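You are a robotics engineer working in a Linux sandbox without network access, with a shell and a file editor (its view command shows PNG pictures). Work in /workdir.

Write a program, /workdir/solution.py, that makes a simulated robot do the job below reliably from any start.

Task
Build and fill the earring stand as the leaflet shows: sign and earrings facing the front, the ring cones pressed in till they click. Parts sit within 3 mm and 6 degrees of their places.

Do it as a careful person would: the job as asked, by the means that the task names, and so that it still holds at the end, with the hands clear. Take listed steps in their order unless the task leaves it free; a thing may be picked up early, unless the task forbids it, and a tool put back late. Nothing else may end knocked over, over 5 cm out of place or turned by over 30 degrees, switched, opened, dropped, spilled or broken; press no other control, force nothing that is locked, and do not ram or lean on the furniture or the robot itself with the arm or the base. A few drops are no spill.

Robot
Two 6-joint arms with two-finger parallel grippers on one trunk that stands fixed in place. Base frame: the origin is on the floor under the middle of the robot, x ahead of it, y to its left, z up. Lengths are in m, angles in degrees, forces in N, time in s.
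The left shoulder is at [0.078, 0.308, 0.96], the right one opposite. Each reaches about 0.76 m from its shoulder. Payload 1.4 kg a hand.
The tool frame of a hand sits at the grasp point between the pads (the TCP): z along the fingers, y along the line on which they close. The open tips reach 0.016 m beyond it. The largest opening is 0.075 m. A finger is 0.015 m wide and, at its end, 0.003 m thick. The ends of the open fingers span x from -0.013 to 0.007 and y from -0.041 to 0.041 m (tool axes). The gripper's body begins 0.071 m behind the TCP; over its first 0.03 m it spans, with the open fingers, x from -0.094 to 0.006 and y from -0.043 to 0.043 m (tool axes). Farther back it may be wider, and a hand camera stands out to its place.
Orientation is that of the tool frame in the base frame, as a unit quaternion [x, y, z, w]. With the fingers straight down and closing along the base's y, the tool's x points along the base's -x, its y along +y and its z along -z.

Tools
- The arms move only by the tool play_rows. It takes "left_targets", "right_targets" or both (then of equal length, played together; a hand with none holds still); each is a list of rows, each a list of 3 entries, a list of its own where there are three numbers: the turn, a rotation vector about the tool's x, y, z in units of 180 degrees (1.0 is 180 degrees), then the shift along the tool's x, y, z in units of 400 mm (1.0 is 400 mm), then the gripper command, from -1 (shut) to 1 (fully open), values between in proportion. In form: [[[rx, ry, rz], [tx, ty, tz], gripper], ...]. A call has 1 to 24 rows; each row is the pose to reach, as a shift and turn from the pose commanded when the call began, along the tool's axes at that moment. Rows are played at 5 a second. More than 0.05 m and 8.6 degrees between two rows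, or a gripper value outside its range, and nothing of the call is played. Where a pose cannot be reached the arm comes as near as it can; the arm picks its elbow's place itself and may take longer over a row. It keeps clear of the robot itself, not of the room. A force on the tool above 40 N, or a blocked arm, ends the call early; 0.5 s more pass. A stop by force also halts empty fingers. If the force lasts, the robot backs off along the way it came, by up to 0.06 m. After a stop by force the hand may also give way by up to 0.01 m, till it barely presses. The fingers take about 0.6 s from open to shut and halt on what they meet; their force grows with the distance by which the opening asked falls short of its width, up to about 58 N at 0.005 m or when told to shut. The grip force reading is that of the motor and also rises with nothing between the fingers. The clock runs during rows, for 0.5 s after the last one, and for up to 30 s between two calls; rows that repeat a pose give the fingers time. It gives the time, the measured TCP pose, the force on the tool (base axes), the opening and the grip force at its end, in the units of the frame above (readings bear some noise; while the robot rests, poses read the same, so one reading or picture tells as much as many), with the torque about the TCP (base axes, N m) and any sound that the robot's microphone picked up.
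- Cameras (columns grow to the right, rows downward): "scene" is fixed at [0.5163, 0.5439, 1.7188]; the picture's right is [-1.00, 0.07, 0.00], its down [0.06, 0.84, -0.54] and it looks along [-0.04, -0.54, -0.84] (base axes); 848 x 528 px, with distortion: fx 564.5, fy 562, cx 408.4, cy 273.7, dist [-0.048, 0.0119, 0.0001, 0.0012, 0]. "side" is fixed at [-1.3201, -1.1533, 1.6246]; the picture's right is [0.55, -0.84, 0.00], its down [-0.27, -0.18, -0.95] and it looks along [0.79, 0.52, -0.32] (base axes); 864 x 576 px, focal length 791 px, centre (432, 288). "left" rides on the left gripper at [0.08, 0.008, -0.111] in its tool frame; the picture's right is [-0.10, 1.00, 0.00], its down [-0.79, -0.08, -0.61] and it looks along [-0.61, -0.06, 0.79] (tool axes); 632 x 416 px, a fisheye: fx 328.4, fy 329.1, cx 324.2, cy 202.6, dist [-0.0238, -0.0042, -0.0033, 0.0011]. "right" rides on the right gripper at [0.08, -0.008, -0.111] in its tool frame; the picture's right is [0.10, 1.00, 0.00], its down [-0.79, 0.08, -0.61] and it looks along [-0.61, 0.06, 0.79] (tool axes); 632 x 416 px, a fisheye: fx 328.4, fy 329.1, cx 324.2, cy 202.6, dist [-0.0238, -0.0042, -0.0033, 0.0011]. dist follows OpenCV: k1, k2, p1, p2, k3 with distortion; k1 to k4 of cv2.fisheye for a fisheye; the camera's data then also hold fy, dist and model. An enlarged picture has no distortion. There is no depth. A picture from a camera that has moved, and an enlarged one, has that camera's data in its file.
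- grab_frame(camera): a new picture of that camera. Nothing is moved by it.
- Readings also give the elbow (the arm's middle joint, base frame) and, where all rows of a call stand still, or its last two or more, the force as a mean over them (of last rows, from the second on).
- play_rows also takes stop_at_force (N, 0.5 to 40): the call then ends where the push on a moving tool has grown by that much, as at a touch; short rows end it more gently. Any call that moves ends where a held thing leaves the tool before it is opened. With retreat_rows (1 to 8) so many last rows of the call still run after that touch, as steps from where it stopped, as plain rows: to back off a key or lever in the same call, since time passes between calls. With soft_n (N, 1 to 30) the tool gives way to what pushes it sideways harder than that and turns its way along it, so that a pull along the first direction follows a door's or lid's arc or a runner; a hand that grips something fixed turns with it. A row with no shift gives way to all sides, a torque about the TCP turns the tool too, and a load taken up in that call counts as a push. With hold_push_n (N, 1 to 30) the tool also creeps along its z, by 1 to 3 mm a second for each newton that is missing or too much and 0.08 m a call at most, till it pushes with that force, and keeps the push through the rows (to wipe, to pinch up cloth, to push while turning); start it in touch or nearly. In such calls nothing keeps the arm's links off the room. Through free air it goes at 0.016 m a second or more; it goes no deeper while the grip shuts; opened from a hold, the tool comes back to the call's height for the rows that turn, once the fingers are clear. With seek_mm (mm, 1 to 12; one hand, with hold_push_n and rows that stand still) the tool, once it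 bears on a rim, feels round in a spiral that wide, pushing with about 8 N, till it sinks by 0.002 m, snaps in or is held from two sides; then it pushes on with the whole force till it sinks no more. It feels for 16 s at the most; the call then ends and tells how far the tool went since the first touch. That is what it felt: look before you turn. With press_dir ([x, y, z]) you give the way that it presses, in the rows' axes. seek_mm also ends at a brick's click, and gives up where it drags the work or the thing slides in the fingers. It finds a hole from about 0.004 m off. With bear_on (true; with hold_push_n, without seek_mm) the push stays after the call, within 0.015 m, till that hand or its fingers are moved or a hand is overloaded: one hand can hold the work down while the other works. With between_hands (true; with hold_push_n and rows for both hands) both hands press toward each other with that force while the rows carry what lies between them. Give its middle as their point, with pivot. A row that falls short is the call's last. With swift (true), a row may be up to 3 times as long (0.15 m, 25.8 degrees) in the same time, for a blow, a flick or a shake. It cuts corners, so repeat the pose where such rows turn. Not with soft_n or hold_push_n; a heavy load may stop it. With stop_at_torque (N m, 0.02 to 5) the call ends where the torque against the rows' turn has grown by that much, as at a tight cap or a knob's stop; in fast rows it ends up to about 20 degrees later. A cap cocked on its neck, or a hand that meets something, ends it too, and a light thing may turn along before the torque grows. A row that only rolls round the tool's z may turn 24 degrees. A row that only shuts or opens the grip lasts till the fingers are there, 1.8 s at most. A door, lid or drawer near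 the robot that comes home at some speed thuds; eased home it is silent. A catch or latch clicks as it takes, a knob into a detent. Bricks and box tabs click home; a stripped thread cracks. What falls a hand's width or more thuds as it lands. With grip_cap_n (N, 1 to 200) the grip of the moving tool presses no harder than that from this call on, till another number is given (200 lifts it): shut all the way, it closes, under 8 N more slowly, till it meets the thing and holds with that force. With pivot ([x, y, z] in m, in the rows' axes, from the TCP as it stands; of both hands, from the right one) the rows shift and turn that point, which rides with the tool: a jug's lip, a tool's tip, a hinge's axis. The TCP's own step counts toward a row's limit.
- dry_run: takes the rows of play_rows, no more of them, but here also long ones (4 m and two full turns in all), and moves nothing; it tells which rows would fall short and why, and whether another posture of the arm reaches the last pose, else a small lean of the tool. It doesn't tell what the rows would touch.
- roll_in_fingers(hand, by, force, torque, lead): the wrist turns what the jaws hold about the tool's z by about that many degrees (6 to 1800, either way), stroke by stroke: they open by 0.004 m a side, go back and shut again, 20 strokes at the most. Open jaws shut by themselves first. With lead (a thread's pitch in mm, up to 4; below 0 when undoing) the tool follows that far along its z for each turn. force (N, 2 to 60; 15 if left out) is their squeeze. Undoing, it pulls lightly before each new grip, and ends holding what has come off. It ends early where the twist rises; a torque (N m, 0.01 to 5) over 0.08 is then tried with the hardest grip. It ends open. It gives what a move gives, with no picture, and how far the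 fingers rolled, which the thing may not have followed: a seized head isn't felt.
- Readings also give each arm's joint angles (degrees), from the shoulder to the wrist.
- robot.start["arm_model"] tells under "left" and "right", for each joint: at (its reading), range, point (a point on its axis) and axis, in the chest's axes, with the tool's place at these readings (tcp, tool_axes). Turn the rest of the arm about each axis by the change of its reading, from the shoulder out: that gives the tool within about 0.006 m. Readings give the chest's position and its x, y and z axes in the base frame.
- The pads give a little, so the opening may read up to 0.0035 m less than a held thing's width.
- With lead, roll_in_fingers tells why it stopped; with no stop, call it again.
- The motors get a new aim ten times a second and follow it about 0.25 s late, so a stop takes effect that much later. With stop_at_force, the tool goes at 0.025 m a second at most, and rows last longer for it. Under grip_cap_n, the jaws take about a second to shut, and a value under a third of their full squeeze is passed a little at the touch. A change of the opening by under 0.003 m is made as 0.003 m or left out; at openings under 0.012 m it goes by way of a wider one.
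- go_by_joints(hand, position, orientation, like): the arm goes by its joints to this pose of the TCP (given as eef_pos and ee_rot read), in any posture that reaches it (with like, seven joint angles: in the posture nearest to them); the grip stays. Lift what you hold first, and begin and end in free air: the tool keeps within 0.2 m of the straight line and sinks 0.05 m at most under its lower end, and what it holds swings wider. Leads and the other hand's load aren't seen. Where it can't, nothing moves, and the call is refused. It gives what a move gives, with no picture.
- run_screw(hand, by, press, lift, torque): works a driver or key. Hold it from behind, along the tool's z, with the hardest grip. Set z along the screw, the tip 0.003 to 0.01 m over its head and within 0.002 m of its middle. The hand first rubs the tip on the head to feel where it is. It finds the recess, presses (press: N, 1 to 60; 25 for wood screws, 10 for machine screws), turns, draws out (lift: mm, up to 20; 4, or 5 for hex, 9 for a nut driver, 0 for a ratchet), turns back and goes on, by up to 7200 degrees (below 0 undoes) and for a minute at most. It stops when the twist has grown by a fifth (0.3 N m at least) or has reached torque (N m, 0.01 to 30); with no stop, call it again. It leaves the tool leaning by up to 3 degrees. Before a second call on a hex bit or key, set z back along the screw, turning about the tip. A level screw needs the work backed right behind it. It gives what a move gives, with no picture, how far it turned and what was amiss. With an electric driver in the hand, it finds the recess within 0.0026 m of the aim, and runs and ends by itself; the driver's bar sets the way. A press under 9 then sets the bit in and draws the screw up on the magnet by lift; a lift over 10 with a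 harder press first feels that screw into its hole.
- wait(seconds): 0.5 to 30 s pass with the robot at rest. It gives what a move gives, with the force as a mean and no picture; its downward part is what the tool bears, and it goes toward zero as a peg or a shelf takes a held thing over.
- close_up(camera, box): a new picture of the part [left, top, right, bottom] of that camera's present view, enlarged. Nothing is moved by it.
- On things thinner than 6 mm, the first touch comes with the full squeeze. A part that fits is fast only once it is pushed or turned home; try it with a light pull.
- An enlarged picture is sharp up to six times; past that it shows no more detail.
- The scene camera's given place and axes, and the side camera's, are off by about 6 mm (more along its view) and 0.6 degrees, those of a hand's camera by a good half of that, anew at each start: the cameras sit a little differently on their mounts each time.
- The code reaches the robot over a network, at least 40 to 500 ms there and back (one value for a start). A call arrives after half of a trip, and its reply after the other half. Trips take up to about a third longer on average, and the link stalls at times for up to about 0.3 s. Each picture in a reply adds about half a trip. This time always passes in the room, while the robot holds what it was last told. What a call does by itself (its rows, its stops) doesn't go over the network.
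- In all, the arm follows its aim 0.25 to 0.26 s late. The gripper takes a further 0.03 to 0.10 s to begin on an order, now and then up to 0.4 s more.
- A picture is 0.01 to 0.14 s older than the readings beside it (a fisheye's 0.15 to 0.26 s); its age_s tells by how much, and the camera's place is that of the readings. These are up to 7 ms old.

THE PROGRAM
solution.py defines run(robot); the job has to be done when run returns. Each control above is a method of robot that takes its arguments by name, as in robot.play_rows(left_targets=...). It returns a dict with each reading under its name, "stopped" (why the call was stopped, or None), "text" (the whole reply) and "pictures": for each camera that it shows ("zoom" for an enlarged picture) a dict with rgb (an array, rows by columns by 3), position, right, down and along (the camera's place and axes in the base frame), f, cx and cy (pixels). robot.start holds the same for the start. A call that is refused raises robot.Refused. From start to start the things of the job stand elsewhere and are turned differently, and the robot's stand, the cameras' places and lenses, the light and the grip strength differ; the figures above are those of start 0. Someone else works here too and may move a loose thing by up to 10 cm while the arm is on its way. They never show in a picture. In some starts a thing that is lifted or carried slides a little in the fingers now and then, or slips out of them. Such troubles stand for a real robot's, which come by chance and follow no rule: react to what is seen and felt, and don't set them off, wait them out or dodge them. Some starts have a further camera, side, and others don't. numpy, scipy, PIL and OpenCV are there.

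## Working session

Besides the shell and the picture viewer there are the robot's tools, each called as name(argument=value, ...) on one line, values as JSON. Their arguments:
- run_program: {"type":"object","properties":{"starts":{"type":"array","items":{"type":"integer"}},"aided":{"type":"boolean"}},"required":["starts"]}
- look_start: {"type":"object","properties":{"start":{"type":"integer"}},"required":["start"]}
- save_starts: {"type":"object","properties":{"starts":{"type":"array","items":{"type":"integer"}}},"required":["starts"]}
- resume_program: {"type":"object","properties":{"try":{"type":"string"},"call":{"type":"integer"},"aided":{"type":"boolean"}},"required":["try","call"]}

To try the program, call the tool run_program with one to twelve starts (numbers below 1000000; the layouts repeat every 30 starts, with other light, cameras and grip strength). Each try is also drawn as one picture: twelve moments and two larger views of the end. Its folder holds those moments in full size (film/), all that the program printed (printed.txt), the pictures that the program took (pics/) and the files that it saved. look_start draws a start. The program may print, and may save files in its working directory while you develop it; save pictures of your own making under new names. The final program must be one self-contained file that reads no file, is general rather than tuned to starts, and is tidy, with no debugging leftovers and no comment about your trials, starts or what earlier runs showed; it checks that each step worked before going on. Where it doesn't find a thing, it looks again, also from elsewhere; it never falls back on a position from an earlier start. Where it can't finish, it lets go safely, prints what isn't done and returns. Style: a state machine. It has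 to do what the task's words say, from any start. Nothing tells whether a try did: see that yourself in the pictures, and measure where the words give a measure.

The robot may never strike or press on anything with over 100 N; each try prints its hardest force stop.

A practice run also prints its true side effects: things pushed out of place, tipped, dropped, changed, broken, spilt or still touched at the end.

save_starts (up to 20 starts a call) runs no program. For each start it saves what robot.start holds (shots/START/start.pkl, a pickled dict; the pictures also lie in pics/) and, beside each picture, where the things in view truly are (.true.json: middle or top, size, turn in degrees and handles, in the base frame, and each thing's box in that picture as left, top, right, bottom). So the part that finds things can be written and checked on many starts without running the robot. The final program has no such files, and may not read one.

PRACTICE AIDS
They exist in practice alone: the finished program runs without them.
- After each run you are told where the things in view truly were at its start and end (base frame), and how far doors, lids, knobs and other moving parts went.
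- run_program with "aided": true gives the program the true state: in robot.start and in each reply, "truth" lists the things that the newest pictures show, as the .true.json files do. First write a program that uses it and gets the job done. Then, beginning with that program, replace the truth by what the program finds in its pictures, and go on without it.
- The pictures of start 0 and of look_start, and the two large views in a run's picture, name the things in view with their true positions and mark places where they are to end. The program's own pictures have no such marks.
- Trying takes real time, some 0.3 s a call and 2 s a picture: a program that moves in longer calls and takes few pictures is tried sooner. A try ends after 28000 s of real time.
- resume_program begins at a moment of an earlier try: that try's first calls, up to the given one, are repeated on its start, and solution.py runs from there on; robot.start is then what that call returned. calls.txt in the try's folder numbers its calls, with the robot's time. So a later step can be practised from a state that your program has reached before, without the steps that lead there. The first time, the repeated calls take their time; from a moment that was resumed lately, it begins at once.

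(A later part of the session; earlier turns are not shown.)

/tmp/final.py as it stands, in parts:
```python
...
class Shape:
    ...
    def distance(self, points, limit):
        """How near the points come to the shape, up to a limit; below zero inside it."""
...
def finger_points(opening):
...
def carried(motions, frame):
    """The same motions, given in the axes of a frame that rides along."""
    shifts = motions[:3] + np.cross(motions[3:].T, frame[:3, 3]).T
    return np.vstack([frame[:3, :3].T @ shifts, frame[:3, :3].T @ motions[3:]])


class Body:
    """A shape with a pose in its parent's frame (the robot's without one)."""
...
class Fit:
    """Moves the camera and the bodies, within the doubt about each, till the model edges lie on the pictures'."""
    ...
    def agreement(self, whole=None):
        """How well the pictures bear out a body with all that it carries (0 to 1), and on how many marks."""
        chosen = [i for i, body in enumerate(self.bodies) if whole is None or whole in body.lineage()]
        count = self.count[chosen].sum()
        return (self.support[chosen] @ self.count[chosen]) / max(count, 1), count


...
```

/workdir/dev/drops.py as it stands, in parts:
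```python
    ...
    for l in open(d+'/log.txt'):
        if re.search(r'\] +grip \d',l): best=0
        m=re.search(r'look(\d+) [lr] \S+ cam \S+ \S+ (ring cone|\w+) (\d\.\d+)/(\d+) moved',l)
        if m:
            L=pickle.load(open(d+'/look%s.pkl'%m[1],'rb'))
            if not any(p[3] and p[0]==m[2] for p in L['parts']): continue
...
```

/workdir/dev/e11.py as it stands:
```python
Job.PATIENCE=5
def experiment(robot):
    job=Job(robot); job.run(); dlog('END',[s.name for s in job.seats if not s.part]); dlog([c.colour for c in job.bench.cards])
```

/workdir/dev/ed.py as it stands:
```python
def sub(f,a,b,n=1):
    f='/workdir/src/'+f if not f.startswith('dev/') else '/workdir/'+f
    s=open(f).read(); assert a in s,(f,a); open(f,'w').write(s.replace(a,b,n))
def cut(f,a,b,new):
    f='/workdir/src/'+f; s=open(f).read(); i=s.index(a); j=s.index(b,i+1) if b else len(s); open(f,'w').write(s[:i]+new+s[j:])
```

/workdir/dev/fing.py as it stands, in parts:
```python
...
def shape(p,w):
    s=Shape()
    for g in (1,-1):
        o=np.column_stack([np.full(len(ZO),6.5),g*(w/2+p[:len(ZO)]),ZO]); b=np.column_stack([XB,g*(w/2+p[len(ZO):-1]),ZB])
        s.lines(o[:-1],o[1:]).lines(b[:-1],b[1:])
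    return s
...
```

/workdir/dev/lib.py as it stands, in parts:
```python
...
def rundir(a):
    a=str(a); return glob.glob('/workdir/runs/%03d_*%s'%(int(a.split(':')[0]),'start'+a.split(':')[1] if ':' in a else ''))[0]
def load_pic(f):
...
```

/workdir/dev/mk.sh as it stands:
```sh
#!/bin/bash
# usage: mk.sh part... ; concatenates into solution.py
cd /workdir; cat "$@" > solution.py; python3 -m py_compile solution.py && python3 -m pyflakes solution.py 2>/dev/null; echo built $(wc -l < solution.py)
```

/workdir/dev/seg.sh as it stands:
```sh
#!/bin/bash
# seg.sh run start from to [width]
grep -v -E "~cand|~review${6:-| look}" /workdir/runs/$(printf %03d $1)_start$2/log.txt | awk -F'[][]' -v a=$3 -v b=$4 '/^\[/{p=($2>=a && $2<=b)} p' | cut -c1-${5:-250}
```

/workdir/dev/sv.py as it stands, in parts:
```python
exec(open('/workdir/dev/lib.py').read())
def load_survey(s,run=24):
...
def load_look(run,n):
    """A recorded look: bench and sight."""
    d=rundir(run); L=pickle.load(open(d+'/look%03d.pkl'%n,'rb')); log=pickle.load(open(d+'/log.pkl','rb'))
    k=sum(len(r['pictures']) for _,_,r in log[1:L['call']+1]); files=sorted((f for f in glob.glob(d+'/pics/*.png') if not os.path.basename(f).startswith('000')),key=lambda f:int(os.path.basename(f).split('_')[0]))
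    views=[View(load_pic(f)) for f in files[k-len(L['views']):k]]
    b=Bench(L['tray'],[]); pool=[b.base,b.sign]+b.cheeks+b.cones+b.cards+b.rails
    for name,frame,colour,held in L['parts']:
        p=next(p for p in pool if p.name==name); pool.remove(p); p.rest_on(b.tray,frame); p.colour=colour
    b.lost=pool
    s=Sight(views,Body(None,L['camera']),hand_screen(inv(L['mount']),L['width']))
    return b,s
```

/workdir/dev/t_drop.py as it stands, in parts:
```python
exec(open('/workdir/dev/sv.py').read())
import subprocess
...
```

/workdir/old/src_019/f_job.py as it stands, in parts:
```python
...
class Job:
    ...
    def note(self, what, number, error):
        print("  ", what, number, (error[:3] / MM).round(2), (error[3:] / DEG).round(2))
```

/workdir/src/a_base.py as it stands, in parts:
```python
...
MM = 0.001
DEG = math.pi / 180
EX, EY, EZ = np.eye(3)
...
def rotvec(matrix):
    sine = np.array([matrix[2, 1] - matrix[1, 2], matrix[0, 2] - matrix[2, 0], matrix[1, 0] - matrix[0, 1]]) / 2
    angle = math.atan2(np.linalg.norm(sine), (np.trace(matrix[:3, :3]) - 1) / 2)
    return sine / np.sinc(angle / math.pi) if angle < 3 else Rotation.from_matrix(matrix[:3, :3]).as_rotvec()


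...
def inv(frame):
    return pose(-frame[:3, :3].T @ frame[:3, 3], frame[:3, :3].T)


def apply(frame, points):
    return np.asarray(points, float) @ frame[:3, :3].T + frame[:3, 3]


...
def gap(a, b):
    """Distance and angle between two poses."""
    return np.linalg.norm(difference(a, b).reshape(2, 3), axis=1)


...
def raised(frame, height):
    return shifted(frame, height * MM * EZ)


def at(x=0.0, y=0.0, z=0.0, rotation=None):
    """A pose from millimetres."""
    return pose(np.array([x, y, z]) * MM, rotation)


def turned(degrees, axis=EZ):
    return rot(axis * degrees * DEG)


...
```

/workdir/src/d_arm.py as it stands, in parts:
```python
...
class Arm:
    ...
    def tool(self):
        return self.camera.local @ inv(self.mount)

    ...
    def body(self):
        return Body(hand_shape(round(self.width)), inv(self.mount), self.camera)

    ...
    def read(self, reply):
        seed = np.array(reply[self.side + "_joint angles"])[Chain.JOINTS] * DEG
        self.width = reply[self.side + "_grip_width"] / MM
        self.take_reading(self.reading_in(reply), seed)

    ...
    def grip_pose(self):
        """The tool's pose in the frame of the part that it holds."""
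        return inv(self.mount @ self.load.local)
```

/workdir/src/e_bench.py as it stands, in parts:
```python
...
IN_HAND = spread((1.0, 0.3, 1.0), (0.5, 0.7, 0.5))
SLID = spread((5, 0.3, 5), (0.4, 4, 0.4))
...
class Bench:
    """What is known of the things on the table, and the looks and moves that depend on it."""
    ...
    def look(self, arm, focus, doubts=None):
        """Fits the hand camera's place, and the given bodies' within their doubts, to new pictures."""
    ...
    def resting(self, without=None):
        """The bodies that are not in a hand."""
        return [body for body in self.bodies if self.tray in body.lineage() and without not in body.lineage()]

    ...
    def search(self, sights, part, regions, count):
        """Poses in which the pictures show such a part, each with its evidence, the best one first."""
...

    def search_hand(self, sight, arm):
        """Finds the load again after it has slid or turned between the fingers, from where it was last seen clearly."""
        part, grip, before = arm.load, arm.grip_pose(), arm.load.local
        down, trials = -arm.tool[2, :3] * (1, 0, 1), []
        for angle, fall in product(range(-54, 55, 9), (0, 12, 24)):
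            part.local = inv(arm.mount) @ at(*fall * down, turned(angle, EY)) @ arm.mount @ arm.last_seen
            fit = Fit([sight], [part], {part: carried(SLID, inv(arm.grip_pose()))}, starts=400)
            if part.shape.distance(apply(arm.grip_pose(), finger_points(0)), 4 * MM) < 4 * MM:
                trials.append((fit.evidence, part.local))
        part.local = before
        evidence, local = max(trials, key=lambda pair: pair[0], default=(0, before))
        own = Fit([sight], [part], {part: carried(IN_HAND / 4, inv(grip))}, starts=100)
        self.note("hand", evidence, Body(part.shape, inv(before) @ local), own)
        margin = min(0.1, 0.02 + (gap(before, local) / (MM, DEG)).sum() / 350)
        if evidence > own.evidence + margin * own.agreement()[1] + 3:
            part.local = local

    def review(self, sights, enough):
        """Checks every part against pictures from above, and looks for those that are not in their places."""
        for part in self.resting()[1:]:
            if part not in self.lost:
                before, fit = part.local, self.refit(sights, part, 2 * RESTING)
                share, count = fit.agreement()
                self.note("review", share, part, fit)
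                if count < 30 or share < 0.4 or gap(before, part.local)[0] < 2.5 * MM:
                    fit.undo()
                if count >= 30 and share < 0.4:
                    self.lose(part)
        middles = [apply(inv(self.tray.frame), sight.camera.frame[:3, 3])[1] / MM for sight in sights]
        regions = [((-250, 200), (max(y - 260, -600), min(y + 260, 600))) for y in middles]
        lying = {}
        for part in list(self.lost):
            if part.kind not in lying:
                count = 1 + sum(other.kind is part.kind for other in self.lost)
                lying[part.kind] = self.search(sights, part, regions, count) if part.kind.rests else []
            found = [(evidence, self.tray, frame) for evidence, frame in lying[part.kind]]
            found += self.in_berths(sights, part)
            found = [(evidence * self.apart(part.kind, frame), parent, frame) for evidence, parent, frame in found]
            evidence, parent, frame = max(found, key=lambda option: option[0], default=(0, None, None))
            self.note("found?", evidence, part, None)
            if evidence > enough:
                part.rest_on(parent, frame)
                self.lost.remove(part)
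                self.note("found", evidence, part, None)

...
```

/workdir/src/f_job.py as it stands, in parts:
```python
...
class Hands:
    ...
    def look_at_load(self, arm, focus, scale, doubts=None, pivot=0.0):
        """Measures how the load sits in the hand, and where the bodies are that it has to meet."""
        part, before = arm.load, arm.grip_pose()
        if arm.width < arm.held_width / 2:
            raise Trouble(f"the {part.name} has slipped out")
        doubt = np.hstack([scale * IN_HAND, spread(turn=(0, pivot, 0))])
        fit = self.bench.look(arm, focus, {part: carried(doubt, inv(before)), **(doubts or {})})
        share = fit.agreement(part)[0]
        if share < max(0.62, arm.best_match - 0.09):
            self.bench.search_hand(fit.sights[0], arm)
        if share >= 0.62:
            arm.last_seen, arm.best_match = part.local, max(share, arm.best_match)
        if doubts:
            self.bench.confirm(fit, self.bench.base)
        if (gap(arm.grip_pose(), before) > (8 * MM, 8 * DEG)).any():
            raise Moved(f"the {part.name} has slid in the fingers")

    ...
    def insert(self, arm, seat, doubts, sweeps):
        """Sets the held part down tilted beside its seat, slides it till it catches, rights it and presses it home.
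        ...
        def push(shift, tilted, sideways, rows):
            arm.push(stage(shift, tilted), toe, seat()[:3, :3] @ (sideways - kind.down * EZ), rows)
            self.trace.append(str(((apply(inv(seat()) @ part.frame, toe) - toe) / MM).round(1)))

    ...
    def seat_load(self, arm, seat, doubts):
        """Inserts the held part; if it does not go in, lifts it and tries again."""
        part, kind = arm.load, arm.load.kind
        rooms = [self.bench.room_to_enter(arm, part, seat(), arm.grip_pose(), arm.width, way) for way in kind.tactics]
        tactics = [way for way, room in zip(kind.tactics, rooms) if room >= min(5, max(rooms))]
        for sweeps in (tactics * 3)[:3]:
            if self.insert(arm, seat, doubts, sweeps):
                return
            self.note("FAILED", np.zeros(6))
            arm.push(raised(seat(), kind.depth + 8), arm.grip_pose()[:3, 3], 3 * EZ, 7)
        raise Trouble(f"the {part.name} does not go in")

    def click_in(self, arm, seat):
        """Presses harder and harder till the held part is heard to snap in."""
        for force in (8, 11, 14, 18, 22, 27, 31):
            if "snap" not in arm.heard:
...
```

```bash
cd /workdir; cat > /tmp/e.py <<'E'
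exec(open('/workdir/dev/ed.py').read())
cut('e_bench.py','    def search_hand(','    def review(','''    def search_hand(self, sight, arm, far):
        """Finds the load again after it has slid or turned between the fingers, from where it was last seen clearly."""
        part, before = arm.load, arm.load.local
        down, trials = -arm.tool[2, :3] * (1, 0, 1), []

        def fitted(doubt, starts):
            return Fit([sight], [part], {part: carried(doubt, inv(arm.grip_pose()))}, self.resting(), starts=starts)

        for angle, fall in product(range(-54, 55, 9), (0, 12, 24)) if far else [(0, 0)]:
            part.local = inv(arm.mount) @ at(*fall * down, turned(angle, EY)) @ arm.mount @ arm.last_seen
            fit = fitted(SLID, 400 if far else 1500)
            if part.shape.distance(apply(arm.grip_pose(), finger_points(0)), 4 * MM) < 4 * MM:
                trials.append((fit.evidence, part.local))
        part.local = before
        evidence, local = max(trials, key=lambda pair: pair[0], default=(0, before))
        own = fitted(IN_HAND / 4, 100)
        self.note("hand", evidence, Body(part.shape, inv(before) @ local), own)
        margin = min(0.1, 0.03 + (gap(before, local) / (MM, DEG)).sum() / 350) * own.agreement()[1]
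        if evidence > max(own.evidence + margin, 0) + 4:
            part.local = local

''')
sub('f_job.py','self.bench.search_hand(fit.sights[0], arm)','self.bench.search_hand(fit.sights[0], arm, far=share < 0.62)')
sub('f_job.py','''            if self.insert(arm, seat, doubts, sweeps):
                return
            self.note("FAILED", np.zeros(6))
''','''            try:
                if self.insert(arm, seat, doubts, sweeps):
                    return
            except Trouble:
                with suppress(Trouble):
                    arm.push(raised(part.frame, kind.depth + 4), arm.grip_pose()[:3, 3], 2 * EZ, 7)
                raise
            self.note("FAILED", np.zeros(6))
''')
E
python3 /tmp/e.py; grep -n "class Moved" -A2 src/*.py; grep -B1 "~hand" runs/03[0-9]_*/log.txt | grep -v "^--" | cut -c1-150 | sed 's/runs.//; s/.log.txt//' | grep "~hand" | wc -l; grep "~hand" runs/03[0-9]_*/log.txt | cut -c1-150 | sed 's/runs.//; s/.log.txt//' | head -80
```

```text
src/a_base.py:29:class Moved(Trouble):
src/a_base.py-30-    """A part has been found in another pose than the plan counted on."""
src/a_base.py-31-
93
030_start151:[716]       ~hand  44.08 [ 3. -0. 26.] [-0. -5. -0.] 0.56/112 ev 15
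030_start151:[827]       ~hand  47.37 [-5.  1. 30.] [ 0. 22.  0.] 0.47/121 ev 7
030_start159:[559]       ~hand  48.35 [-0.  0. 28.] [-0. -1.  0.] 0.86/135 ev 48
030_start160:[759]       ~hand  52.14 [-5.  0. 30.] [-0. 18. -0.] 0.55/124 ev 11
030_start170:[131]       ~hand  57.14 [70.  0. 75.] [-0.  0. -0.] 0.62/255 ev 53
030_start184:[49]       ~hand  58.98 [70. -0. 76.] [ 0. -0. -0.] 0.62/273 ev 57
030_start184:[348]       ~hand  68.54 [-0.  0. 23.] [ 4. -0. -0.] 0.57/262 ev 25
030_start184:[1634]       ~hand  39.45 [-0. -0. 11.] [ 1.  0. -0.] 0.56/349 ev 38
030_start187:[100]       ~hand  56.37 [70.  0. 75.] [-0.  0.  0.] 0.62/274 ev 57
030_start187:[106]       ~hand  59.09 [68. -0. 76.] [-0. -0.  0.] 0.61/274 ev 55
030_start187:[109]       ~hand  58.77 [69.  0. 76.] [-0. -0.  0.] 0.62/274 ev 57
030_start187:[126]       ~hand  36.86 [69. -0. 76.] [-0. -0.  0.] 0.52/254 ev 29
030_start187:[945]       ~hand  50.92 [-1.  0. 29.] [ 0. 14. -0.] 0.66/134 ev 25
030_start189:[461]       ~hand  33.50 [-8.  0. 31.] [ 0. 29.  0.] 0.59/124 ev 18
031_start134:[740]       ~hand  54.09 [ 1.  0. 12.] [-0. -3.  0.] 0.54/119 ev 16
031_start134:[798]       ~hand  57.56 [-3. -0. 30.] [-0. 24.  0.] 0.42/163 ev 1
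031_start135:[866]       ~hand  21.51 [-1.  1. 25.] [18. 11. -0.] 0.59/51 ev 11
031_start142:[122]       ~hand  38.85 [68. -0. 77.] [-0. -1.  0.] 0.58/232 ev 39
031_start142:[125]       ~hand  46.59 [68. -0. 76.] [ 0. -1.  0.] 0.61/232 ev 47
031_start142:[130]       ~hand  45.06 [70.  0. 75.] [-0.  0. -0.] 0.60/232 ev 45
031_start142:[145]       ~hand  22.13 [70.  0. 75.] [ 0.  0. -0.] 0.52/209 ev 22
031_start146:[168]       ~hand  29.98 [74. -1. 79.] [ 1. 13.  0.] 0.35/190 ev -10
031_start146:[173]       ~hand  29.19 [84.  1. 52.] [-1. 14.  0.] 0.54/228 ev 28
031_start146:[178]       ~hand  36.53 [76.  1. 64.] [-1.  6.  0.] 0.55/228 ev 32
031_start146:[195]       ~hand  34.41 [75.  1. 51.] [-1.  9. -0.] 0.52/228 ev 25
031_start146:[200]       ~hand  39.21 [83.  1. 53.] [-1. 14.  0.] 0.56/228 ev 34
031_start146:[232]       ~hand  28.88 [76. -0. 73.] [0. 6. 0.] 0.53/229 ev 27
031_start146:[237]       ~hand  35.07 [75.  1. 64.] [-1.  7.  0.] 0.56/230 ev 34
031_start146:[269]       ~hand  34.86 [65. -0. 79.] [ 0. -0.  0.] 0.55/231 ev 31
031_start146:[274]       ~hand  39.32 [68. -1. 80.] [ 1.  0. -0.] 0.55/232 ev 32
031_start146:[306]       ~hand  33.18 [65. -0. 84.] [ 0. -3. -0.] 0.53/231 ev 26
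031_start146:[311]       ~hand  38.44 [81.  1. 42.] [-1. 27.  0.] 0.56/230 ev 33
031_start147:[131]       ~hand  73.02 [71.  0. 75.] [-0.  3. -0.] 0.60/300 ev 51
031_start147:[504]       ~hand  55.30 [-1.  0. 13.] [ 0. -1.  0.] 0.52/136 ev 12
033_start199:[492]       ~hand  62.34 [-0.  1. 21.] [ 3. -0. -0.] 0.61/238 ev 31
033_start200:[144]       ~hand  54.72 [70.  0. 75.] [-0.  0.  0.] 0.60/277 ev 53
033_start200:[147]       ~hand  54.61 [69. -0. 76.] [ 0. -0.  0.] 0.61/277 ev 56
033_start200:[150]       ~hand  55.93 [70. -0. 76.] [ 0. -0.  0.] 0.61/277 ev 56
033_start200:[153]       ~hand  55.87 [70.  0. 75.] [-0.  0.  0.] 0.61/277 ev 57
033_start200:[170]       ~hand  27.65 [70.  0. 76.] [-0. -1. -0.] 0.50/272 ev 26
033_start204:[79]       ~hand  58.23 [70. -0. 75.] [0. 0. 0.] 0.61/276 ev 56
033_start205:[205]       ~hand  93.13 [72.  0. 68.] [0. 3. 0.] 0.61/259 ev 48
034_start210:[185]       ~hand  106.91 [74. -1. 70.] [ 0.  8. -1.] 0.61/306 ev 58
034_start212:[97]       ~hand  99.52 [69. -2. 70.] [3. 3. 2.] 0.48/243 ev 22
034_start212:[102]       ~hand  106.98 [84.  1. 54.] [ 2. 33.  2.] 0.47/287 ev 14
034_start215:[358]       ~hand  69.14 [-0.  1. 19.] [ 3. -0. -0.] 0.62/243 ev 31
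034_start216:[581]       ~hand  38.64 [ 0. -0. 20.] [ 0. -2. -0.] 0.40/95 ev 3
034_start219:[36]       ~hand  53.42 [70.  0. 76.] [-0. -1. -0.] 0.62/253 ev 53
034_start219:[41]       ~hand  56.85 [72.  0. 73.] [-0.  3.  0.] 0.59/255 ev 42
034_start219:[46]       ~hand  54.64 [72.  0. 73.] [0. 3. 0.] 0.58/256 ev 41
034_start219:[51]       ~hand  56.70 [72.  0. 73.] [0. 3. 0.] 0.58/256 ev 41
034_start219:[66]       ~hand  39.09 [72.  0. 74.] [0. 2. 0.] 0.56/256 ev 37
034_start221:[88]       ~hand  64.37 [70.  0. 75.] [-0.  0.  0.] 0.62/298 ev 63
035_start222:[35]       ~hand  44.29 [-1.  2.  3.] [ 1.  1. -0.] 0.62/118 ev 23
035_start223:[480]       ~hand  40.59 [-1. -4.  9.] [ 6. -0. -1.] 0.47/225 ev 19
035_start226:[231]       ~hand  46.81 [69. -0. 74.] [ 0. -0. -0.] 0.61/300 ev 49
035_start227:[238]       ~hand  90.07 [75. -1. 73.] [ 0.  5. -0.] 0.59/278 ev 43
035_start227:[393]       ~hand  38.27 [-0.  0. 21.] [-0. -0.  0.] 0.62/193 ev 38
038_start234:[53]       ~hand  46.30 [77.  0. 72.] [-0.  6.  0.] 0.52/274 ev 25
038_start234:[58]       ~hand  57.51 [78.  0. 71.] [-0.  7.  0.] 0.56/275 ev 36
038_start234:[63]       ~hand  63.02 [78.  0. 71.] [-0.  7.  0.] 0.57/277 ev 38
038_start234:[68]       ~hand  64.38 [78.  0. 70.] [-0.  7.  0.] 0.58/277 ev 41
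038_start234:[73]       ~hand  59.36 [78.  0. 71.] [-0.  7.  0.] 0.56/277 ev 36
038_start234:[78]       ~hand  61.90 [78.  0. 71.] [-0.  7.  0.] 0.57/276 ev 38
038_start234:[83]       ~hand  60.55 [78.  0. 71.] [-0.  7.  0.] 0.56/277 ev 37
038_start234:[88]       ~hand  60.74 [78.  0. 71.] [-0.  7.  0.] 0.57/276 ev 38
038_start234:[103]       ~hand  57.86 [72.  0. 73.] [ 0. -1. -0.] 0.60/272 ev 43
038_start238:[98]       ~hand  62.13 [70. -0. 76.] [ 0. -0.  0.] 0.61/302 ev 62
038_start238:[675]       ~hand  34.89 [-1. -0. 16.] [-0. -6. -0.] 0.53/102 ev 12
038_start239:[167]       ~hand  96.01 [79. -1. 60.] [ 1. 16. -1.] 0.52/265 ev 26
039_start244:[727]       ~hand  23.97 [ 0. -1. 25.] [1. 1. 0.] 0.76/61 ev 23
039_start245:[117]       ~hand  71.66 [70.  0. 75.] [-0.  0. -0.] 0.67/282 ev 71
039_start245:[120]       ~hand  70.79 [70. -0. 75.] [ 0. -0.  0.] 0.67/285 ev 71
039_start245:[123]       ~hand  68.74 [70. -0. 76.] [-0.  0.  0.] 0.65/286 ev 68
039_start245:[138]       ~hand  35.67 [70. -0. 75.] [ 0.  0. -0.] 0.55/286 ev 36
039_start245:[487]       ~hand  44.31 [-0. -0. 21.] [ 0. -0. -0.] 0.47/95 ev 8
039_start245:[789]       ~hand  29.91 [ 1. -1. 25.] [ 1.  0. -0.] 0.80/64 ev 28
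039_start245:[806]       ~hand  28.65 [ 0. -1. 25.] [ 2.  2. -0.] 0.76/62 ev 25
039_start246:[633]       ~hand  18.43 [-6. -0. 32.] [  0. -23.  -0.] 0.40/79 ev 1
039_start246:[638]       ~hand  37.84 [ 4. -0. 23.] [ 0. 19.  0.] 0.44/82 ev 5
```

```bash
cd /workdir; cat dev/lib.py | head -30; cat > dev/t_hand.py <<'E'
# replays every recorded search_hand
exec(open('/workdir/dev/sv.py').read())
import re, types
res=[]
Bench.note=lambda self,what,value,body,fit: res.append((value,body.frame,fit.agreement(),fit.evidence))
for d in sorted(sum((glob.glob('/workdir/runs/%03d_*'%int(r)) for r in sys.argv[1:]),[])):
    lines=open(d+'/log.txt').read().splitlines(); good=None; run='%d:%s'%(int(d.split('/')[-1][:3]),d[-3:]); k=0
    for i,l in enumerate(lines):
        if re.search(r'\] +grip \d',l): good=None; k=0
        m=re.search(r'look(\d+) [lr] \S+ cam \S+ \S+ (ring cone|\w+) (\d\.\d+)/(\d+) moved',l)
        if not m: continue
        L=pickle.load(open(d+'/look%s.pkl'%m[1],'rb')); held=[p for p in L['parts'] if p[3] and p[0]==m[2]]
        if not held: continue
        local=inv(L['camera'])@held[0][1]; share=float(m[3])
        if i+1<len(lines) and '~hand' in lines[i+1]:
            k+=1
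            if k<=3:
                b,s=load_look(run,int(m[1])); part=[p for p in b.parts if np.allclose(p.frame,held[0][1])][0]
                part.parent,part.local=s.camera,local
                arm=types.SimpleNamespace(load=part,mount=L['mount'],tool=L['camera']@inv(L['mount']),last_seen=local if good is None else good)
                arm.grip_pose=lambda: inv(arm.mount@part.local)
                b.search_hand(s,arm,share<0.62); v,fr,ag,ev=res[-1]
                old=lines[i+1].split('~hand')[1]
                print(run,m[1],m[2],share,'TAKE' if part.local is not local else 'keep','%.0f vs %.0f (%.2f/%d)'%(v,ev,*ag),'%.1f mm %.0f deg'%(np.linalg.norm(fr[:3,3])/MM,rotvec(fr)[1]/DEG),'| was',re.sub(r'\[.*?\]','',old,1),flush=True)
        if share>=0.62: good=local
E
timeout 560 python3 dev/t_hand.py 39 38 35 34
```

```text
for f in open('/workdir/dev/core').read().split(): exec(open('/workdir/'+f).read())
import pickle,sys,glob,json,os,time
from PIL import Image
np.set_printoptions(precision=2,suppress=True,linewidth=220)
def reading(r,s): return pose(r[s+'_eef_pos'],Rotation.from_quat(r[s+'_ee_rot']).as_matrix())
def rundir(a):
    a=str(a); return glob.glob('/workdir/runs/%03d_*%s'%(int(a.split(':')[0]),'start'+a.split(':')[1] if ':' in a else ''))[0]
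def load_pic(f):
    c = json.load(open(f.replace('.png', '.json'))); c = {k: (np.array(v) if isinstance(v, list) else v) for k, v in c.items()}
    c['rgb'] = np.array(Image.open(f).convert('RGB')); return c
def save_row(ims, f='/tmp/a.png', cols=None):
    cols = cols or len(ims); h = max(i.shape[0] for i in ims); w = max(i.shape[1] for i in ims)
    M = np.zeros((h * ((len(ims) + cols - 1) // cols), w * cols, 3), np.uint8)
    for k, i in enumerate(ims): M[h * (k // cols):h * (k // cols) + i.shape[0], w * (k % cols):w * (k % cols) + i.shape[1]] = i
    Image.fromarray(M).save(f)
34:210 042 cheek 0.61 TAKE 107 vs 58 (0.61/306) 7.7 mm 8 deg | was   106.91  [ 0.  8. -1.] 0.61/306 ev 58
34:212 023 cheek 0.5 TAKE 55 vs 22 (0.48/243) 5.5 mm 3 deg | was   99.52  [3. 3. 2.] 0.48/243 ev 22
34:212 024 cheek 0.47 TAKE 53 vs 14 (0.47/287) 33.9 mm 34 deg | was   106.98  [ 2. 33.  2.] 0.47/287 ev 14
34:215 074 sign 0.62 TAKE 69 vs 31 (0.62/243) 2.9 mm -0 deg | was   69.14  [ 3. -0. -0.] 0.62/243 ev 31
34:216 110 card 0.41 TAKE 39 vs 3 (0.40/95) 7.7 mm -2 deg | was   38.64  [ 0. -2. -0.] 0.40/95 ev 3
34:219 010 cheek 0.61 TAKE 53 vs 53 (0.62/253) 0.2 mm -0 deg | was   53.42  [-0. -1. -0.] 0.62/253 ev 53
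34:219 011 cheek 0.58 TAKE 57 vs 42 (0.59/255) 2.0 mm 3 deg | was   56.85  [-0.  3.  0.] 0.59/255 ev 42
34:219 012 cheek 0.58 TAKE 55 vs 41 (0.58/256) 1.7 mm 3 deg | was   54.64  [0. 3. 0.] 0.58/256 ev 41
34:221 020 cheek 0.62 TAKE 62 vs 63 (0.62/298) 0.0 mm -0 deg | was   64.37  [-0.  0.  0.] 0.62/298 ev 63
35:222 010 rail 0.62 TAKE 44 vs 23 (0.62/118) 7.9 mm 1 deg | was   44.29  [ 1.  1. -0.] 0.62/118 ev 23
35:223 097 sign 0.47 TAKE 18 vs 19 (0.47/225) 9.3 mm 1 deg | was   40.59  [ 6. -0. -1.] 0.47/225 ev 19
35:226 052 cheek 0.61 TAKE 49 vs 49 (0.61/300) 2.1 mm -1 deg | was   46.81  [ 0. -0. -0.] 0.61/300 ev 49
35:227 054 cheek 0.58 TAKE 90 vs 43 (0.59/278) 4.0 mm 5 deg | was   90.07  [ 0.  5. -0.] 0.59/278 ev 43
35:227 083 sign 0.62 TAKE 38 vs 38 (0.62/193) 0.2 mm -0 deg | was   38.27  [-0. -0.  0.] 0.62/193 ev 38
38:234 016 cheek 0.52 TAKE 46 vs 25 (0.52/274) 4.3 mm 6 deg | was   46.30  [-0.  6.  0.] 0.52/274 ev 25
38:234 017 cheek 0.56 TAKE 57 vs 36 (0.56/275) 4.1 mm 7 deg | was   57.51  [-0.  7.  0.] 0.56/275 ev 36
38:234 018 cheek 0.57 TAKE 62 vs 38 (0.57/277) 4.0 mm 7 deg | was   63.02  [-0.  7.  0.] 0.57/277 ev 38
38:238 023 cheek 0.61 TAKE 62 vs 62 (0.61/302) 0.1 mm -0 deg | was   62.13  [ 0. -0.  0.] 0.61/302 ev 62
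38:238 126 card 0.53 TAKE 30 vs 12 (0.53/102) 13.1 mm 2 deg | was   34.89  [-0. -6. -0.] 0.53/102 ev 12
38:239 036 cheek 0.52 TAKE 95 vs 26 (0.52/265) 11.1 mm 16 deg | was   96.01  [ 1. 16. -1.] 0.52/265 ev 26
39:244 144 ring cone 0.76 TAKE 23 vs 23 (0.76/61) 0.2 mm 1 deg | was   23.97  [1. 1. 0.] 0.76/61 ev 23
39:245 027 cheek 0.67 TAKE 72 vs 71 (0.67/282) 0.1 mm 0 deg | was   71.66  [-0.  0. -0.] 0.67/282 ev 71
39:245 028 cheek 0.67 TAKE 71 vs 71 (0.67/285) 0.0 mm -0 deg | was   70.79  [ 0. -0.  0.] 0.67/285 ev 71
39:245 029 cheek 0.66 TAKE 69 vs 68 (0.65/286) 0.1 mm 0 deg | was   68.74  [-0.  0.  0.] 0.65/286 ev 68
39:245 093 card 0.46 TAKE 44 vs 8 (0.47/95) 6.6 mm -0 deg | was   44.31  [ 0. -0. -0.] 0.47/95 ev 8
39:245 151 ring cone 0.79 TAKE 27 vs 28 (0.80/64) 1.0 mm -0 deg | was   29.91  [ 1.  0. -0.] 0.80/64 ev 28
39:245 154 ring cone 0.76 TAKE 29 vs 25 (0.76/62) 0.8 mm 2 deg | was   28.65  [ 2.  2. -0.] 0.76/62 ev 25
39:246 121 card 0.8 TAKE 13 vs 13 (0.79/30) 0.0 mm 0 deg | was   18.43  [  0. -23.  -0.] 0.40/79 ev 1
39:246 122 card 0.45 TAKE 38 vs 5 (0.44/82) 6.2 mm 19 deg | was   37.84  [ 0. 19.  0.] 0.44/82 ev 5
39:247 027 cheek 0.64 TAKE 62 vs 61 (0.65/261) 0.5 mm -1 deg | was   62.08  [ 0. -1. -0.] 0.65/261 ev 61
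39:247 029 cheek 0.66 TAKE 67 vs 65 (0.66/259) 0.3 mm -0 deg | was   66.51  [ 0. -0. -0.] 0.66/259 ev 65
39:247 160 ring cone 0.78 TAKE 24 vs 23 (0.78/61) 0.2 mm 0 deg | was   24.21  [ 1.  1. -0.] 0.78/61 ev 23
39:248 126 card 0.79 TAKE 23 vs 23 (0.79/64) 0.1 mm -1 deg | was   35.76  [ 0. -2. -0.] 0.82/96 ev 35
39:250 122 card 0.78 TAKE 35 vs 34 (0.79/100) 0.4 mm 1 deg | was   34.88  [-0. -3. -0.] 0.79/100 ev 34
39:250 131 card 0.8 TAKE 19 vs 19 (0.80/51) 0.1 mm 0 deg | was   23.48  [ -0. -29.  -0.] 0.48/99 ev 7
39:251 058 rail 0.74 TAKE 67 vs 66 (0.74/272) 0.4 mm -0 deg | was   67.78  [ 0. -0. -0.] 0.74/272 ev 66
39:251 059 rail 0.75 TAKE 71 vs 70 (0.75/263) 0.6 mm -0 deg | was   73.12  [ 0. -0. -0.] 0.75/263 ev 70
39:251 060 rail 0.76 TAKE 74 vs 74 (0.76/263) 0.1 mm -0 deg | was   75.25  [ 0. -0. -0.] 0.76/263 ev 74
39:254 160 ring cone 0.77 TAKE 27 vs 27 (0.77/59) 0.8 mm 0 deg | was   27.32  [-1.  0.  0.] 0.77/59 ev 27
39:254 163 ring cone 0.71 TAKE 13 vs 12 (0.71/44) 0.2 mm -0 deg | was   27.95  [-5.  5. -0.] 0.76/65 ev 27
39:255 134 card 0.79 TAKE 17 vs 16 (0.79/47) 0.1 mm 0 deg | was   22.62  [ -0. -24.  -0.] 0.46/96 ev 4
39:255 135 card 0.52 TAKE 41 vs 9 (0.52/90) 7.7 mm 23 deg | was   40.93  [-0. 23. -0.] 0.52/90 ev 9/workdir/dev/t_hand.py:24: DeprecationWarning: 'count' is passed as positional argument
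  print(run,m[1],m[2],share,'TAKE' if part.local is not local else 'keep','%.0f vs %.0f (%.2f/%d)'%(v,ev,*ag),'%.1f mm %.0f deg'%(np.linalg.norm(fr[:3,3])/MM,rotvec(fr)[1]/DEG),'| was',re.sub(r'\[.*?\]','',old,1),flush=True)
```

```bash
cd /workdir; timeout 560 python3 dev/t_hand.py 30 31 33
```

```text
30:151 138 card 0.55 TAKE 44 vs 15 (0.56/112) 5.6 mm -5 deg | was   44.08  [-0. -5. -0.] 0.56/112 ev 15
30:151 153 card 0.61 TAKE 47 vs 10 (0.61/63) 16.1 mm 22 deg | was   47.37  [ 0. 22.  0.] 0.47/121 ev 7
30:159 108 card 0.56 TAKE 48 vs 48 (0.86/135) 0.1 mm -1 deg | was   48.35  [-0. -1.  0.] 0.86/135 ev 48
30:160 145 card 0.54 TAKE 52 vs 11 (0.55/124) 13.8 mm 18 deg | was   52.14  [-0. 18. -0.] 0.55/124 ev 11
30:170 033 cheek 0.62 TAKE 54 vs 53 (0.62/255) 0.2 mm 0 deg | was   57.14  [-0.  0. -0.] 0.62/255 ev 53
30:184 015 cheek 0.62 TAKE 59 vs 57 (0.62/273) 0.3 mm -0 deg | was   58.98  [ 0. -0. -0.] 0.62/273 ev 57
30:184 070 sign 0.6 TAKE 65 vs 26 (0.63/203) 3.2 mm -0 deg | was   68.54  [ 4. -0. -0.] 0.57/262 ev 25
30:184 294 rail 0.57 TAKE 42 vs 39 (0.72/182) 0.4 mm 0 deg | was   39.45  [ 1.  0. -0.] 0.56/349 ev 38
30:187 025 cheek 0.62 TAKE 56 vs 57 (0.62/274) 0.3 mm 0 deg | was   56.37  [-0.  0.  0.] 0.62/274 ev 57
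30:187 027 cheek 0.61 TAKE 59 vs 55 (0.61/274) 1.4 mm -0 deg | was   59.09  [-0. -0.  0.] 0.61/274 ev 55
30:187 028 cheek 0.61 TAKE 59 vs 57 (0.62/274) 0.6 mm -0 deg | was   58.77  [-0. -0.  0.] 0.62/274 ev 57
30:187 172 card 0.61 TAKE 51 vs 25 (0.66/134) 8.2 mm 14 deg | was   50.92  [ 0. 14. -0.] 0.66/134 ev 25
30:189 095 card 0.61 TAKE 39 vs 18 (0.59/124) 13.8 mm 17 deg | was   33.50  [ 0. 29.  0.] 0.59/124 ev 18
31:134 139 card 0.57 TAKE 55 vs 16 (0.54/119) 16.5 mm -3 deg | was   54.09  [-0. -3.  0.] 0.54/119 ev 16
31:134 149 card 0.48 TAKE 58 vs 8 (0.49/122) 15.0 mm 24 deg | was   57.56  [-0. 24.  0.] 0.42/163 ev 1
31:135 173 ring cone 0.59 TAKE 21 vs 11 (0.59/51) 7.4 mm 10 deg | was   21.51  [18. 11. -0.] 0.59/51 ev 11
31:142 028 cheek 0.58 TAKE 39 vs 39 (0.58/232) 0.4 mm -1 deg | was   38.85  [-0. -1.  0.] 0.58/232 ev 39
31:142 029 cheek 0.61 TAKE 46 vs 47 (0.61/232) 0.4 mm 0 deg | was   46.59  [ 0. -1.  0.] 0.61/232 ev 47
31:142 030 cheek 0.6 TAKE 45 vs 45 (0.60/232) 0.0 mm -0 deg | was   45.06  [-0.  0. -0.] 0.60/232 ev 45
31:146 037 cheek 0.46 TAKE 29 vs -10 (0.35/190) 23.6 mm 15 deg | was   29.98  [ 1. 13.  0.] 0.35/190 ev -10
31:146 038 cheek 0.54 TAKE 29 vs 28 (0.54/228) 5.3 mm 14 deg | was   29.19  [-1. 14.  0.] 0.54/228 ev 28
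31:146 039 cheek 0.55 TAKE 53 vs 32 (0.55/228) 26.5 mm 36 deg | was   36.53  [-1.  6.  0.] 0.55/228 ev 32
31:147 032 cheek 0.59 TAKE 73 vs 51 (0.60/300) 4.6 mm 4 deg | was   73.02  [-0.  3. -0.] 0.60/300 ev 51
31:147 101 card 0.52 TAKE 55 vs 12 (0.52/136) 14.9 mm -0 deg | was   55.30  [ 0. -1.  0.] 0.52/136 ev 12
33:199 092 sign 0.6 TAKE 64 vs 31 (0.63/223) 3.2 mm 0 deg | was   62.34  [ 3. -0. -0.] 0.61/238 ev 31
33:200 036 cheek 0.6 TAKE 55 vs 53 (0.60/277) 0.2 mm 0 deg | was   54.72  [-0.  0.  0.] 0.60/277 ev 53
33:200 037 cheek 0.61 TAKE 55 vs 56 (0.61/277) 0.8 mm -0 deg | was   54.61  [ 0. -0.  0.] 0.61/277 ev 56
33:200 038 cheek 0.61 TAKE 56 vs 56 (0.61/277) 0.0 mm -0 deg | was   55.93  [ 0. -0.  0.] 0.61/277 ev 56
33:204 020 cheek 0.62 TAKE 58 vs 58 (0.66/231) 0.3 mm 0 deg | was   58.23  [0. 0. 0.] 0.61/276 ev 56
33:205 046 cheek 0.61 TAKE 93 vs 48 (0.61/259) 4.5 mm 3 deg | was   93.13  [0. 3. 0.] 0.61/259 ev 48/workdir/dev/t_hand.py:24: DeprecationWarning: 'count' is passed as positional argument
  print(run,m[1],m[2],share,'TAKE' if part.local is not local else 'keep','%.0f vs %.0f (%.2f/%d)'%(v,ev,*ag),'%.1f mm %.0f deg'%(np.linalg.norm(fr[:3,3])/MM,rotvec(fr)[1]/DEG),'| was',re.sub(r'\[.*?\]','',old,1),flush=True)
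```

```bash
cd /workdir; cat > /tmp/e.py <<'E'
exec(open('/workdir/dev/ed.py').read())
sub('e_bench.py','min(0.1, 0.03 + (gap(before, local) / (MM, DEG)).sum() / 350)','min(0.1, 0.02 + (gap(before, local) / (MM, DEG)).sum() / 400)')
E
python3 /tmp/e.py; dev/seg.sh 39 245 0 2000 200 | grep -B12 -A12 "fell short" | cut -c1-220; dev/seg.sh 39 253 0 2000 200 | grep -B8 -A8 "TROUBLE" | cut -c1-220
```

```text
[795]    hover [ 0.5 -0.6  0.7] [-0.4 -0.4 -0.1]
[806]       ~hand  28.65 [ 0. -1. 25.] [ 2.  2. -0.] 0.76/62 ev 25
[806]    [-1.  -1.7  6. ] [ 0.  -1.5  3.8] [ 0.4 -1.4  3.9] [ 0.7 -0.4  3.3] [ 0.  -0.8  0.3] [-0.2 -1.6  0.4]
      pressed [ 1.9 -3.1  0.9] [ 0. -0.  0.]
[807]    press 8  [-0.  -0.8 -2.7] [-0.  -0.4 -0.1]
[808]    press 11  [-0.9  0.7 -4.3] [ 0.2 -0.2 -0.2]
[809]    press 14  [ 1.4 -3.4  0.3] [-0.9 -0.7 -0.2]
[810]    press 18  [ 0.6 -3.6 -0.1] [-1.3 -0.8 -0.3]
[811]    press 22  [ 0.8 -4.1  0.8] [-2.  -1.3 -0.5]
[812]    press 27 snap [ 1.1 -3.7 -1.7] [-1.5 -1.8 -0.6]
[818]    sits right ring cone [-0.3 -0.4 -0.1] [-0.   0.1  0. ]
[818]    ===== fit_in ring cone left [ 0.44  0.44 -0.78] [353.3  10.2 770.9] [-4.8 -4.8 20. ]
[821]    TROUBLE the left arm fell short: out of reach [0. 0. 0.] [0. 0. 0.]
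[833]    ===== fit_in ring cone left [ 0.44  0.44 -0.78] [353.3  10.2 770.9] [-4.8 -4.8 20. ]
[839]    hover [ 1.6 -3.4  5.9] [-0.3 -0.8  0. ]
[842]    hover [-1.5  3.  -2.7] [ 0.   0.4 -0.1]
[845]    hover [-0.6 -1.2  1.7] [ 0.1  0.  -0.2]
[847]    grip 24.4 [ 0.4  0.1 -1.2] [0.2 0.  0.2]
[849]    lifted [ 1.6  0.4 10.3] [ 0.2 -0.3  0.1]
[859]    hover [ 2.1 -1.   0.2] [-0.1 -0.3 -0.1]
[862]    hover [-0.3  1.  -1.1] [0.3 0.3 0.2]
[873]    [-0.8 -5.3  9.1] [-1.2 -4.8  8.7] [-0.5  1.3  7.2] [-0.8  1.4  4.3] [-1.4  1.   0.9] [-1.1 -0.2  0.5]
      pressed [1.  0.8 1. ] [-0.2  0.7 -0.2]
[874]    press 8  [-1.  -1.5 -1.1] [-0.4  0.8 -0. ]
[875]    press 11  [-1.6 -1.6 -1.4] [-0.4  0.8  0.3]
[26]    hover [0.  2.4 3.4] [ 0.3 -0.1  0.3]
[29]    hover [ 1.  -2.   0.5] [-0.2 -0.  -0.2]
[31]    grip 15.4 [0.6 1.  1.2] [ 0.1  0.1 -0.2]
[33]    lifted [ 2.3  2.9 11.7] [0.5 0.2 0. ]
[41]    hover [-1.8  1.1 -2.9] [ 0.6  0.7 -0.1]
[48]    ===== park rail right [ 0.   -0.34 -0.94] [ 423.9 -447.4  741. ] [ 0.  0. 21.]
[51]       ~nearby 122 rail 94.47 [ 380. -213.  763.] [   1.   -0. -180.] 
[56]       ~nearby -0 rail 101.65 [ 380. -214.  763.] [ -1.  -0. 180.] 
[56]    TROUBLE the rail is not where it was [0. 0. 0.] [0. 0. 0.]
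[67]       ~berth rail  1.00 [ 440. -209.  763.] [-0. -1.  2.] 0.72/224 ev 73
[67]       ~berth rail  6.00 [ 440. -209.  763.] [-0. -1.  2.] 0.72/224 ev 73
[67]       ~found? rail 94.88 [ 440. -209.  763.] [ 0. -0.  2.] 
[67]       ~found rail 94.88 [ 440. -209.  763.] [-0. -1.  2.] 
[67]    ===== park rail right [ 0.   -0.34 -0.94] [ 423.9 -447.4  741. ] [ 0. 20. 21.]
[71]       ~nearby 112 rail 112.99 [ 440. -209.  763.] [-0. -1.  2.] 
[74]    hover [1.5 2.6 2.6] [ 0.2 -0.4  0.1]
[77]    hover [ 0.9 -1.   0.2] [ 0.  -0.1  0. ]
```

```bash
cd /workdir; grep -c -E "FAILED|MISSED" runs/039_*/log.txt; grep -h -B1 "MISSED" runs/03[89]_*/log.txt | cut -c1-250
```

```text
runs/039_start244/log.txt:0
runs/039_start245/log.txt:1
runs/039_start246/log.txt:0
runs/039_start247/log.txt:0
runs/039_start248/log.txt:4
runs/039_start249/log.txt:0
runs/039_start250/log.txt:1
runs/039_start251/log.txt:2
runs/039_start252/log.txt:0
runs/039_start253/log.txt:0
runs/039_start254/log.txt:2
runs/039_start255/log.txt:0
[739]    [-2.7  0.2 10.2] [-1.3 -0.2 10.1] [ 0.8 -1.1 10.3] [ 5.7 -0.6 10.3] L[ 5.3 -0.3 11. ]
      pressed MISSED [ 5.3 -0.3 11. ] [0. 0. 0.]
--
[788]    [-2.7  0.6 11.2] [-1.7  0.  11.2] [ 1.7 -0.7 11.4] [ 3.9 -1.3 11.2] [ 7.4  0.3 11. ] L[ 8.5 -1.4 11. ]
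      pressed MISSED [ 8.5 -1.4 11. ] [0. 0. 0.]
--
[665]    [-3.5  0.8 11.9] [-2.5 -0.1 12. ] [ 1.2 -2.2 12.3] [ 3.9 -2.1 12.2] [ 8.3  1.5 11.6] L[ 6.4 -0.9 11.8]
      pressed MISSED [ 6.4 -0.9 11.8] [0. 0. 0.]
--
[638]    [-3.5  0.7 11.2] [-3.   0.4 11.2] [-1.   0.5 11.2] [ 4.9 -1.5 11.3] L[ 4.3 -1.5 10.8] [ 7.2  0.7 11.1] L[ 7.8 -0.9 10.7]
      pressed MISSED [ 7.8 -0.9 10.7] [0. 0. 0.]
--
[735]    [-3.5  0.1 11.6] [-2.9 -0.1 11.8] [-0.7 -0.4 12. ] [ 4.4 -1.2 11.7] L[ 4.5 -1.1 11.1]
      pressed MISSED [ 4.5 -1.1 11.1] [0. 0. 0.]
--
[695]    [-3.3  0.2 11.3] [-2.4 -0.1 11.2] [-0.1 -1.1 11.4] [ 4.5 -0.5 11.5] L[ 3.5 -0.4 11.3] [ 8.8  0.9 10.7] L[ 5.8 -2.  11.6]
      pressed MISSED [ 5.8 -2.  11.6] [0. 0. 0.]
```

```bash
cd /workdir; grep -H -B1 "MISSED" runs/03[89]_*/log.txt | grep -v MISSED | cut -c1-60; grep -H "FAILED" runs/039_*/log.txt | cut -c1-60; python3 - <<'E'
exec(open('/workdir/dev/lib.py').read())
log=pickle.load(open(rundir('39:245')+'/log.pkl','rb'))
for i in range(818,824): print(i,log[i][0],log[i][2].get('text','')[:400].replace('\n',' | '))
E
```

```text
runs/038_start236/log.txt-[739]    [-2.7  0.2 10.2] [-1.3 -0
--
runs/038_start239/log.txt-[788]    [-2.7  0.6 11.2] [-1.7  0
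--
runs/038_start243/log.txt-[665]    [-3.5  0.8 11.9] [-2.5 -0
--
runs/039_start248/log.txt-[638]    [-3.5  0.7 11.2] [-3.   0
--
runs/039_start248/log.txt-[735]    [-3.5  0.1 11.6] [-2.9 -0
--
runs/039_start251/log.txt-[695]    [-3.3  0.2 11.3] [-2.4 -0
runs/039_start245/log.txt:[253]    FAILED [0. 0. 0.] [0. 0. 
runs/039_start248/log.txt:[638]    FAILED [0. 0. 0.] [0. 0. 
runs/039_start248/log.txt:[735]    FAILED [0. 0. 0.] [0. 0. 
runs/039_start250/log.txt:[292]    FAILED [0. 0. 0.] [0. 0. 
runs/039_start251/log.txt:[695]    FAILED [0. 0. 0.] [0. 0. 
runs/039_start254/log.txt:[301]    FAILED [0. 0. 0.] [0. 0. 
runs/039_start254/log.txt:[393]    FAILED [0. 0. 0.] [0. 0. 
818 close_up 2.16 times; it has an f, cx and cy of its own
819 play_rows t: 1544.7 | left_eef_pos: [0.5146, 0.0508, 0.9858] | left_ee_rot: [-0.051, 0.961, 0.044, 0.268] | left_contact_force: [-4.6, 3.6, -2.5] | left_wrist_torque: [-0.03, -0.03, -0.04] | left_grip_width: 0.0352 | left_gripper_force: 0.1 | left_joint angles: [33.0, 48.8, 0.0, 35.5, 72.4, 111.8, 34.5] | left_elbow: [0.2431, 0.1812, 1.1339] | right_eef_pos: [0.2314, -0.4645, 1.0157] | right_ee_rot: [0.026, 0.993, 0.004, 0.111
820 play_rows t: 1546.9 | left_eef_pos: [0.5599, 0.175, 0.9848] | left_ee_rot: [-0.307, 0.894, 0.15, 0.291] | left_contact_force: [-1.8, 0.8, 0.4] | left_wrist_torque: [-0.01, 0.02, -0.02] | left_grip_width: 0.0352 | left_gripper_force: 0.0 | left_joint angles: [21.4, 59.1, 0.0, 16.7, 87.4, 124.9, 54.0] | left_elbow: [0.2899, 0.21, 1.0951] | left hand out of reach, approached as far as the arm can: row 7 (row 7: joint 4 at its e
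821 go_by_joints t: 1548.0 | left_eef_pos: [0.5572, 0.1756, 0.9809] | left_ee_rot: [-0.305, 0.895, 0.153, 0.286] | left_contact_force: [4.3, -1.6, 1.8] | left_wrist_torque: [-0.02, 0.02, -0.02] | left_grip_width: 0.0352 | left_gripper_force: 0.2 | left_joint angles: [21.4, 56.5, 0.0, 22.9, 84.7, 124.9, 54.1] | left_elbow: [0.2831, 0.2118, 1.1061] | right_eef_pos: [0.2314, -0.4645, 1.0157] | right_ee_rot: [0.026, 0.993, 0.004, 0.111] | 
822 play_rows t: 1549.3 | left_eef_pos: [0.5539, 0.1765, 0.975] | left_ee_rot: [-0.302, 0.897, 0.157, 0.283] | left_contact_force: [-1.7, 0.4, -0.6] | left_wrist_torque: [0.03, -0.02, 0.04] | left_grip_width: 0.0352 | left_gripper_force: 0.1 | left_joint angles: [21.5, 53.5, 0.0, 30.0, 81.2, 124.9, 54.0] | left_elbow: [0.2759, 0.2152, 1.117] | right_eef_pos: [0.2314, -0.4645, 1.0157] | right_ee_rot: [0.026, 0.993, 0.004, 0.111] | ri
823 play_rows t: 1550.7 | left_eef_pos: [0.554, 0.1765, 0.9751] | left_ee_rot: [-0.303, 0.897, 0.157, 0.283] | left_contact_force: [-1.0, -0.4, -1.0] | left_wrist_torque: [0.05, 0.0, 0.0] | left_grip_width: 0.0352 | left_gripper_force: 0.1 | left_joint angles: [21.5, 53.5, 0.0, 29.9, 81.2, 124.9, 54.0] | left_elbow: [0.2759, 0.2152, 1.117] | right_eef_pos: [0.2318, -0.4646, 1.0144] | right_ee_rot: [0.025, 0.994, 0.005, 0.108] | righ
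```

```bash
cd /workdir; dev/mk.sh $(cat dev/core) src/dev.py dev/e11.py; cp -r src old/src_040
```

```text
built 2187
```

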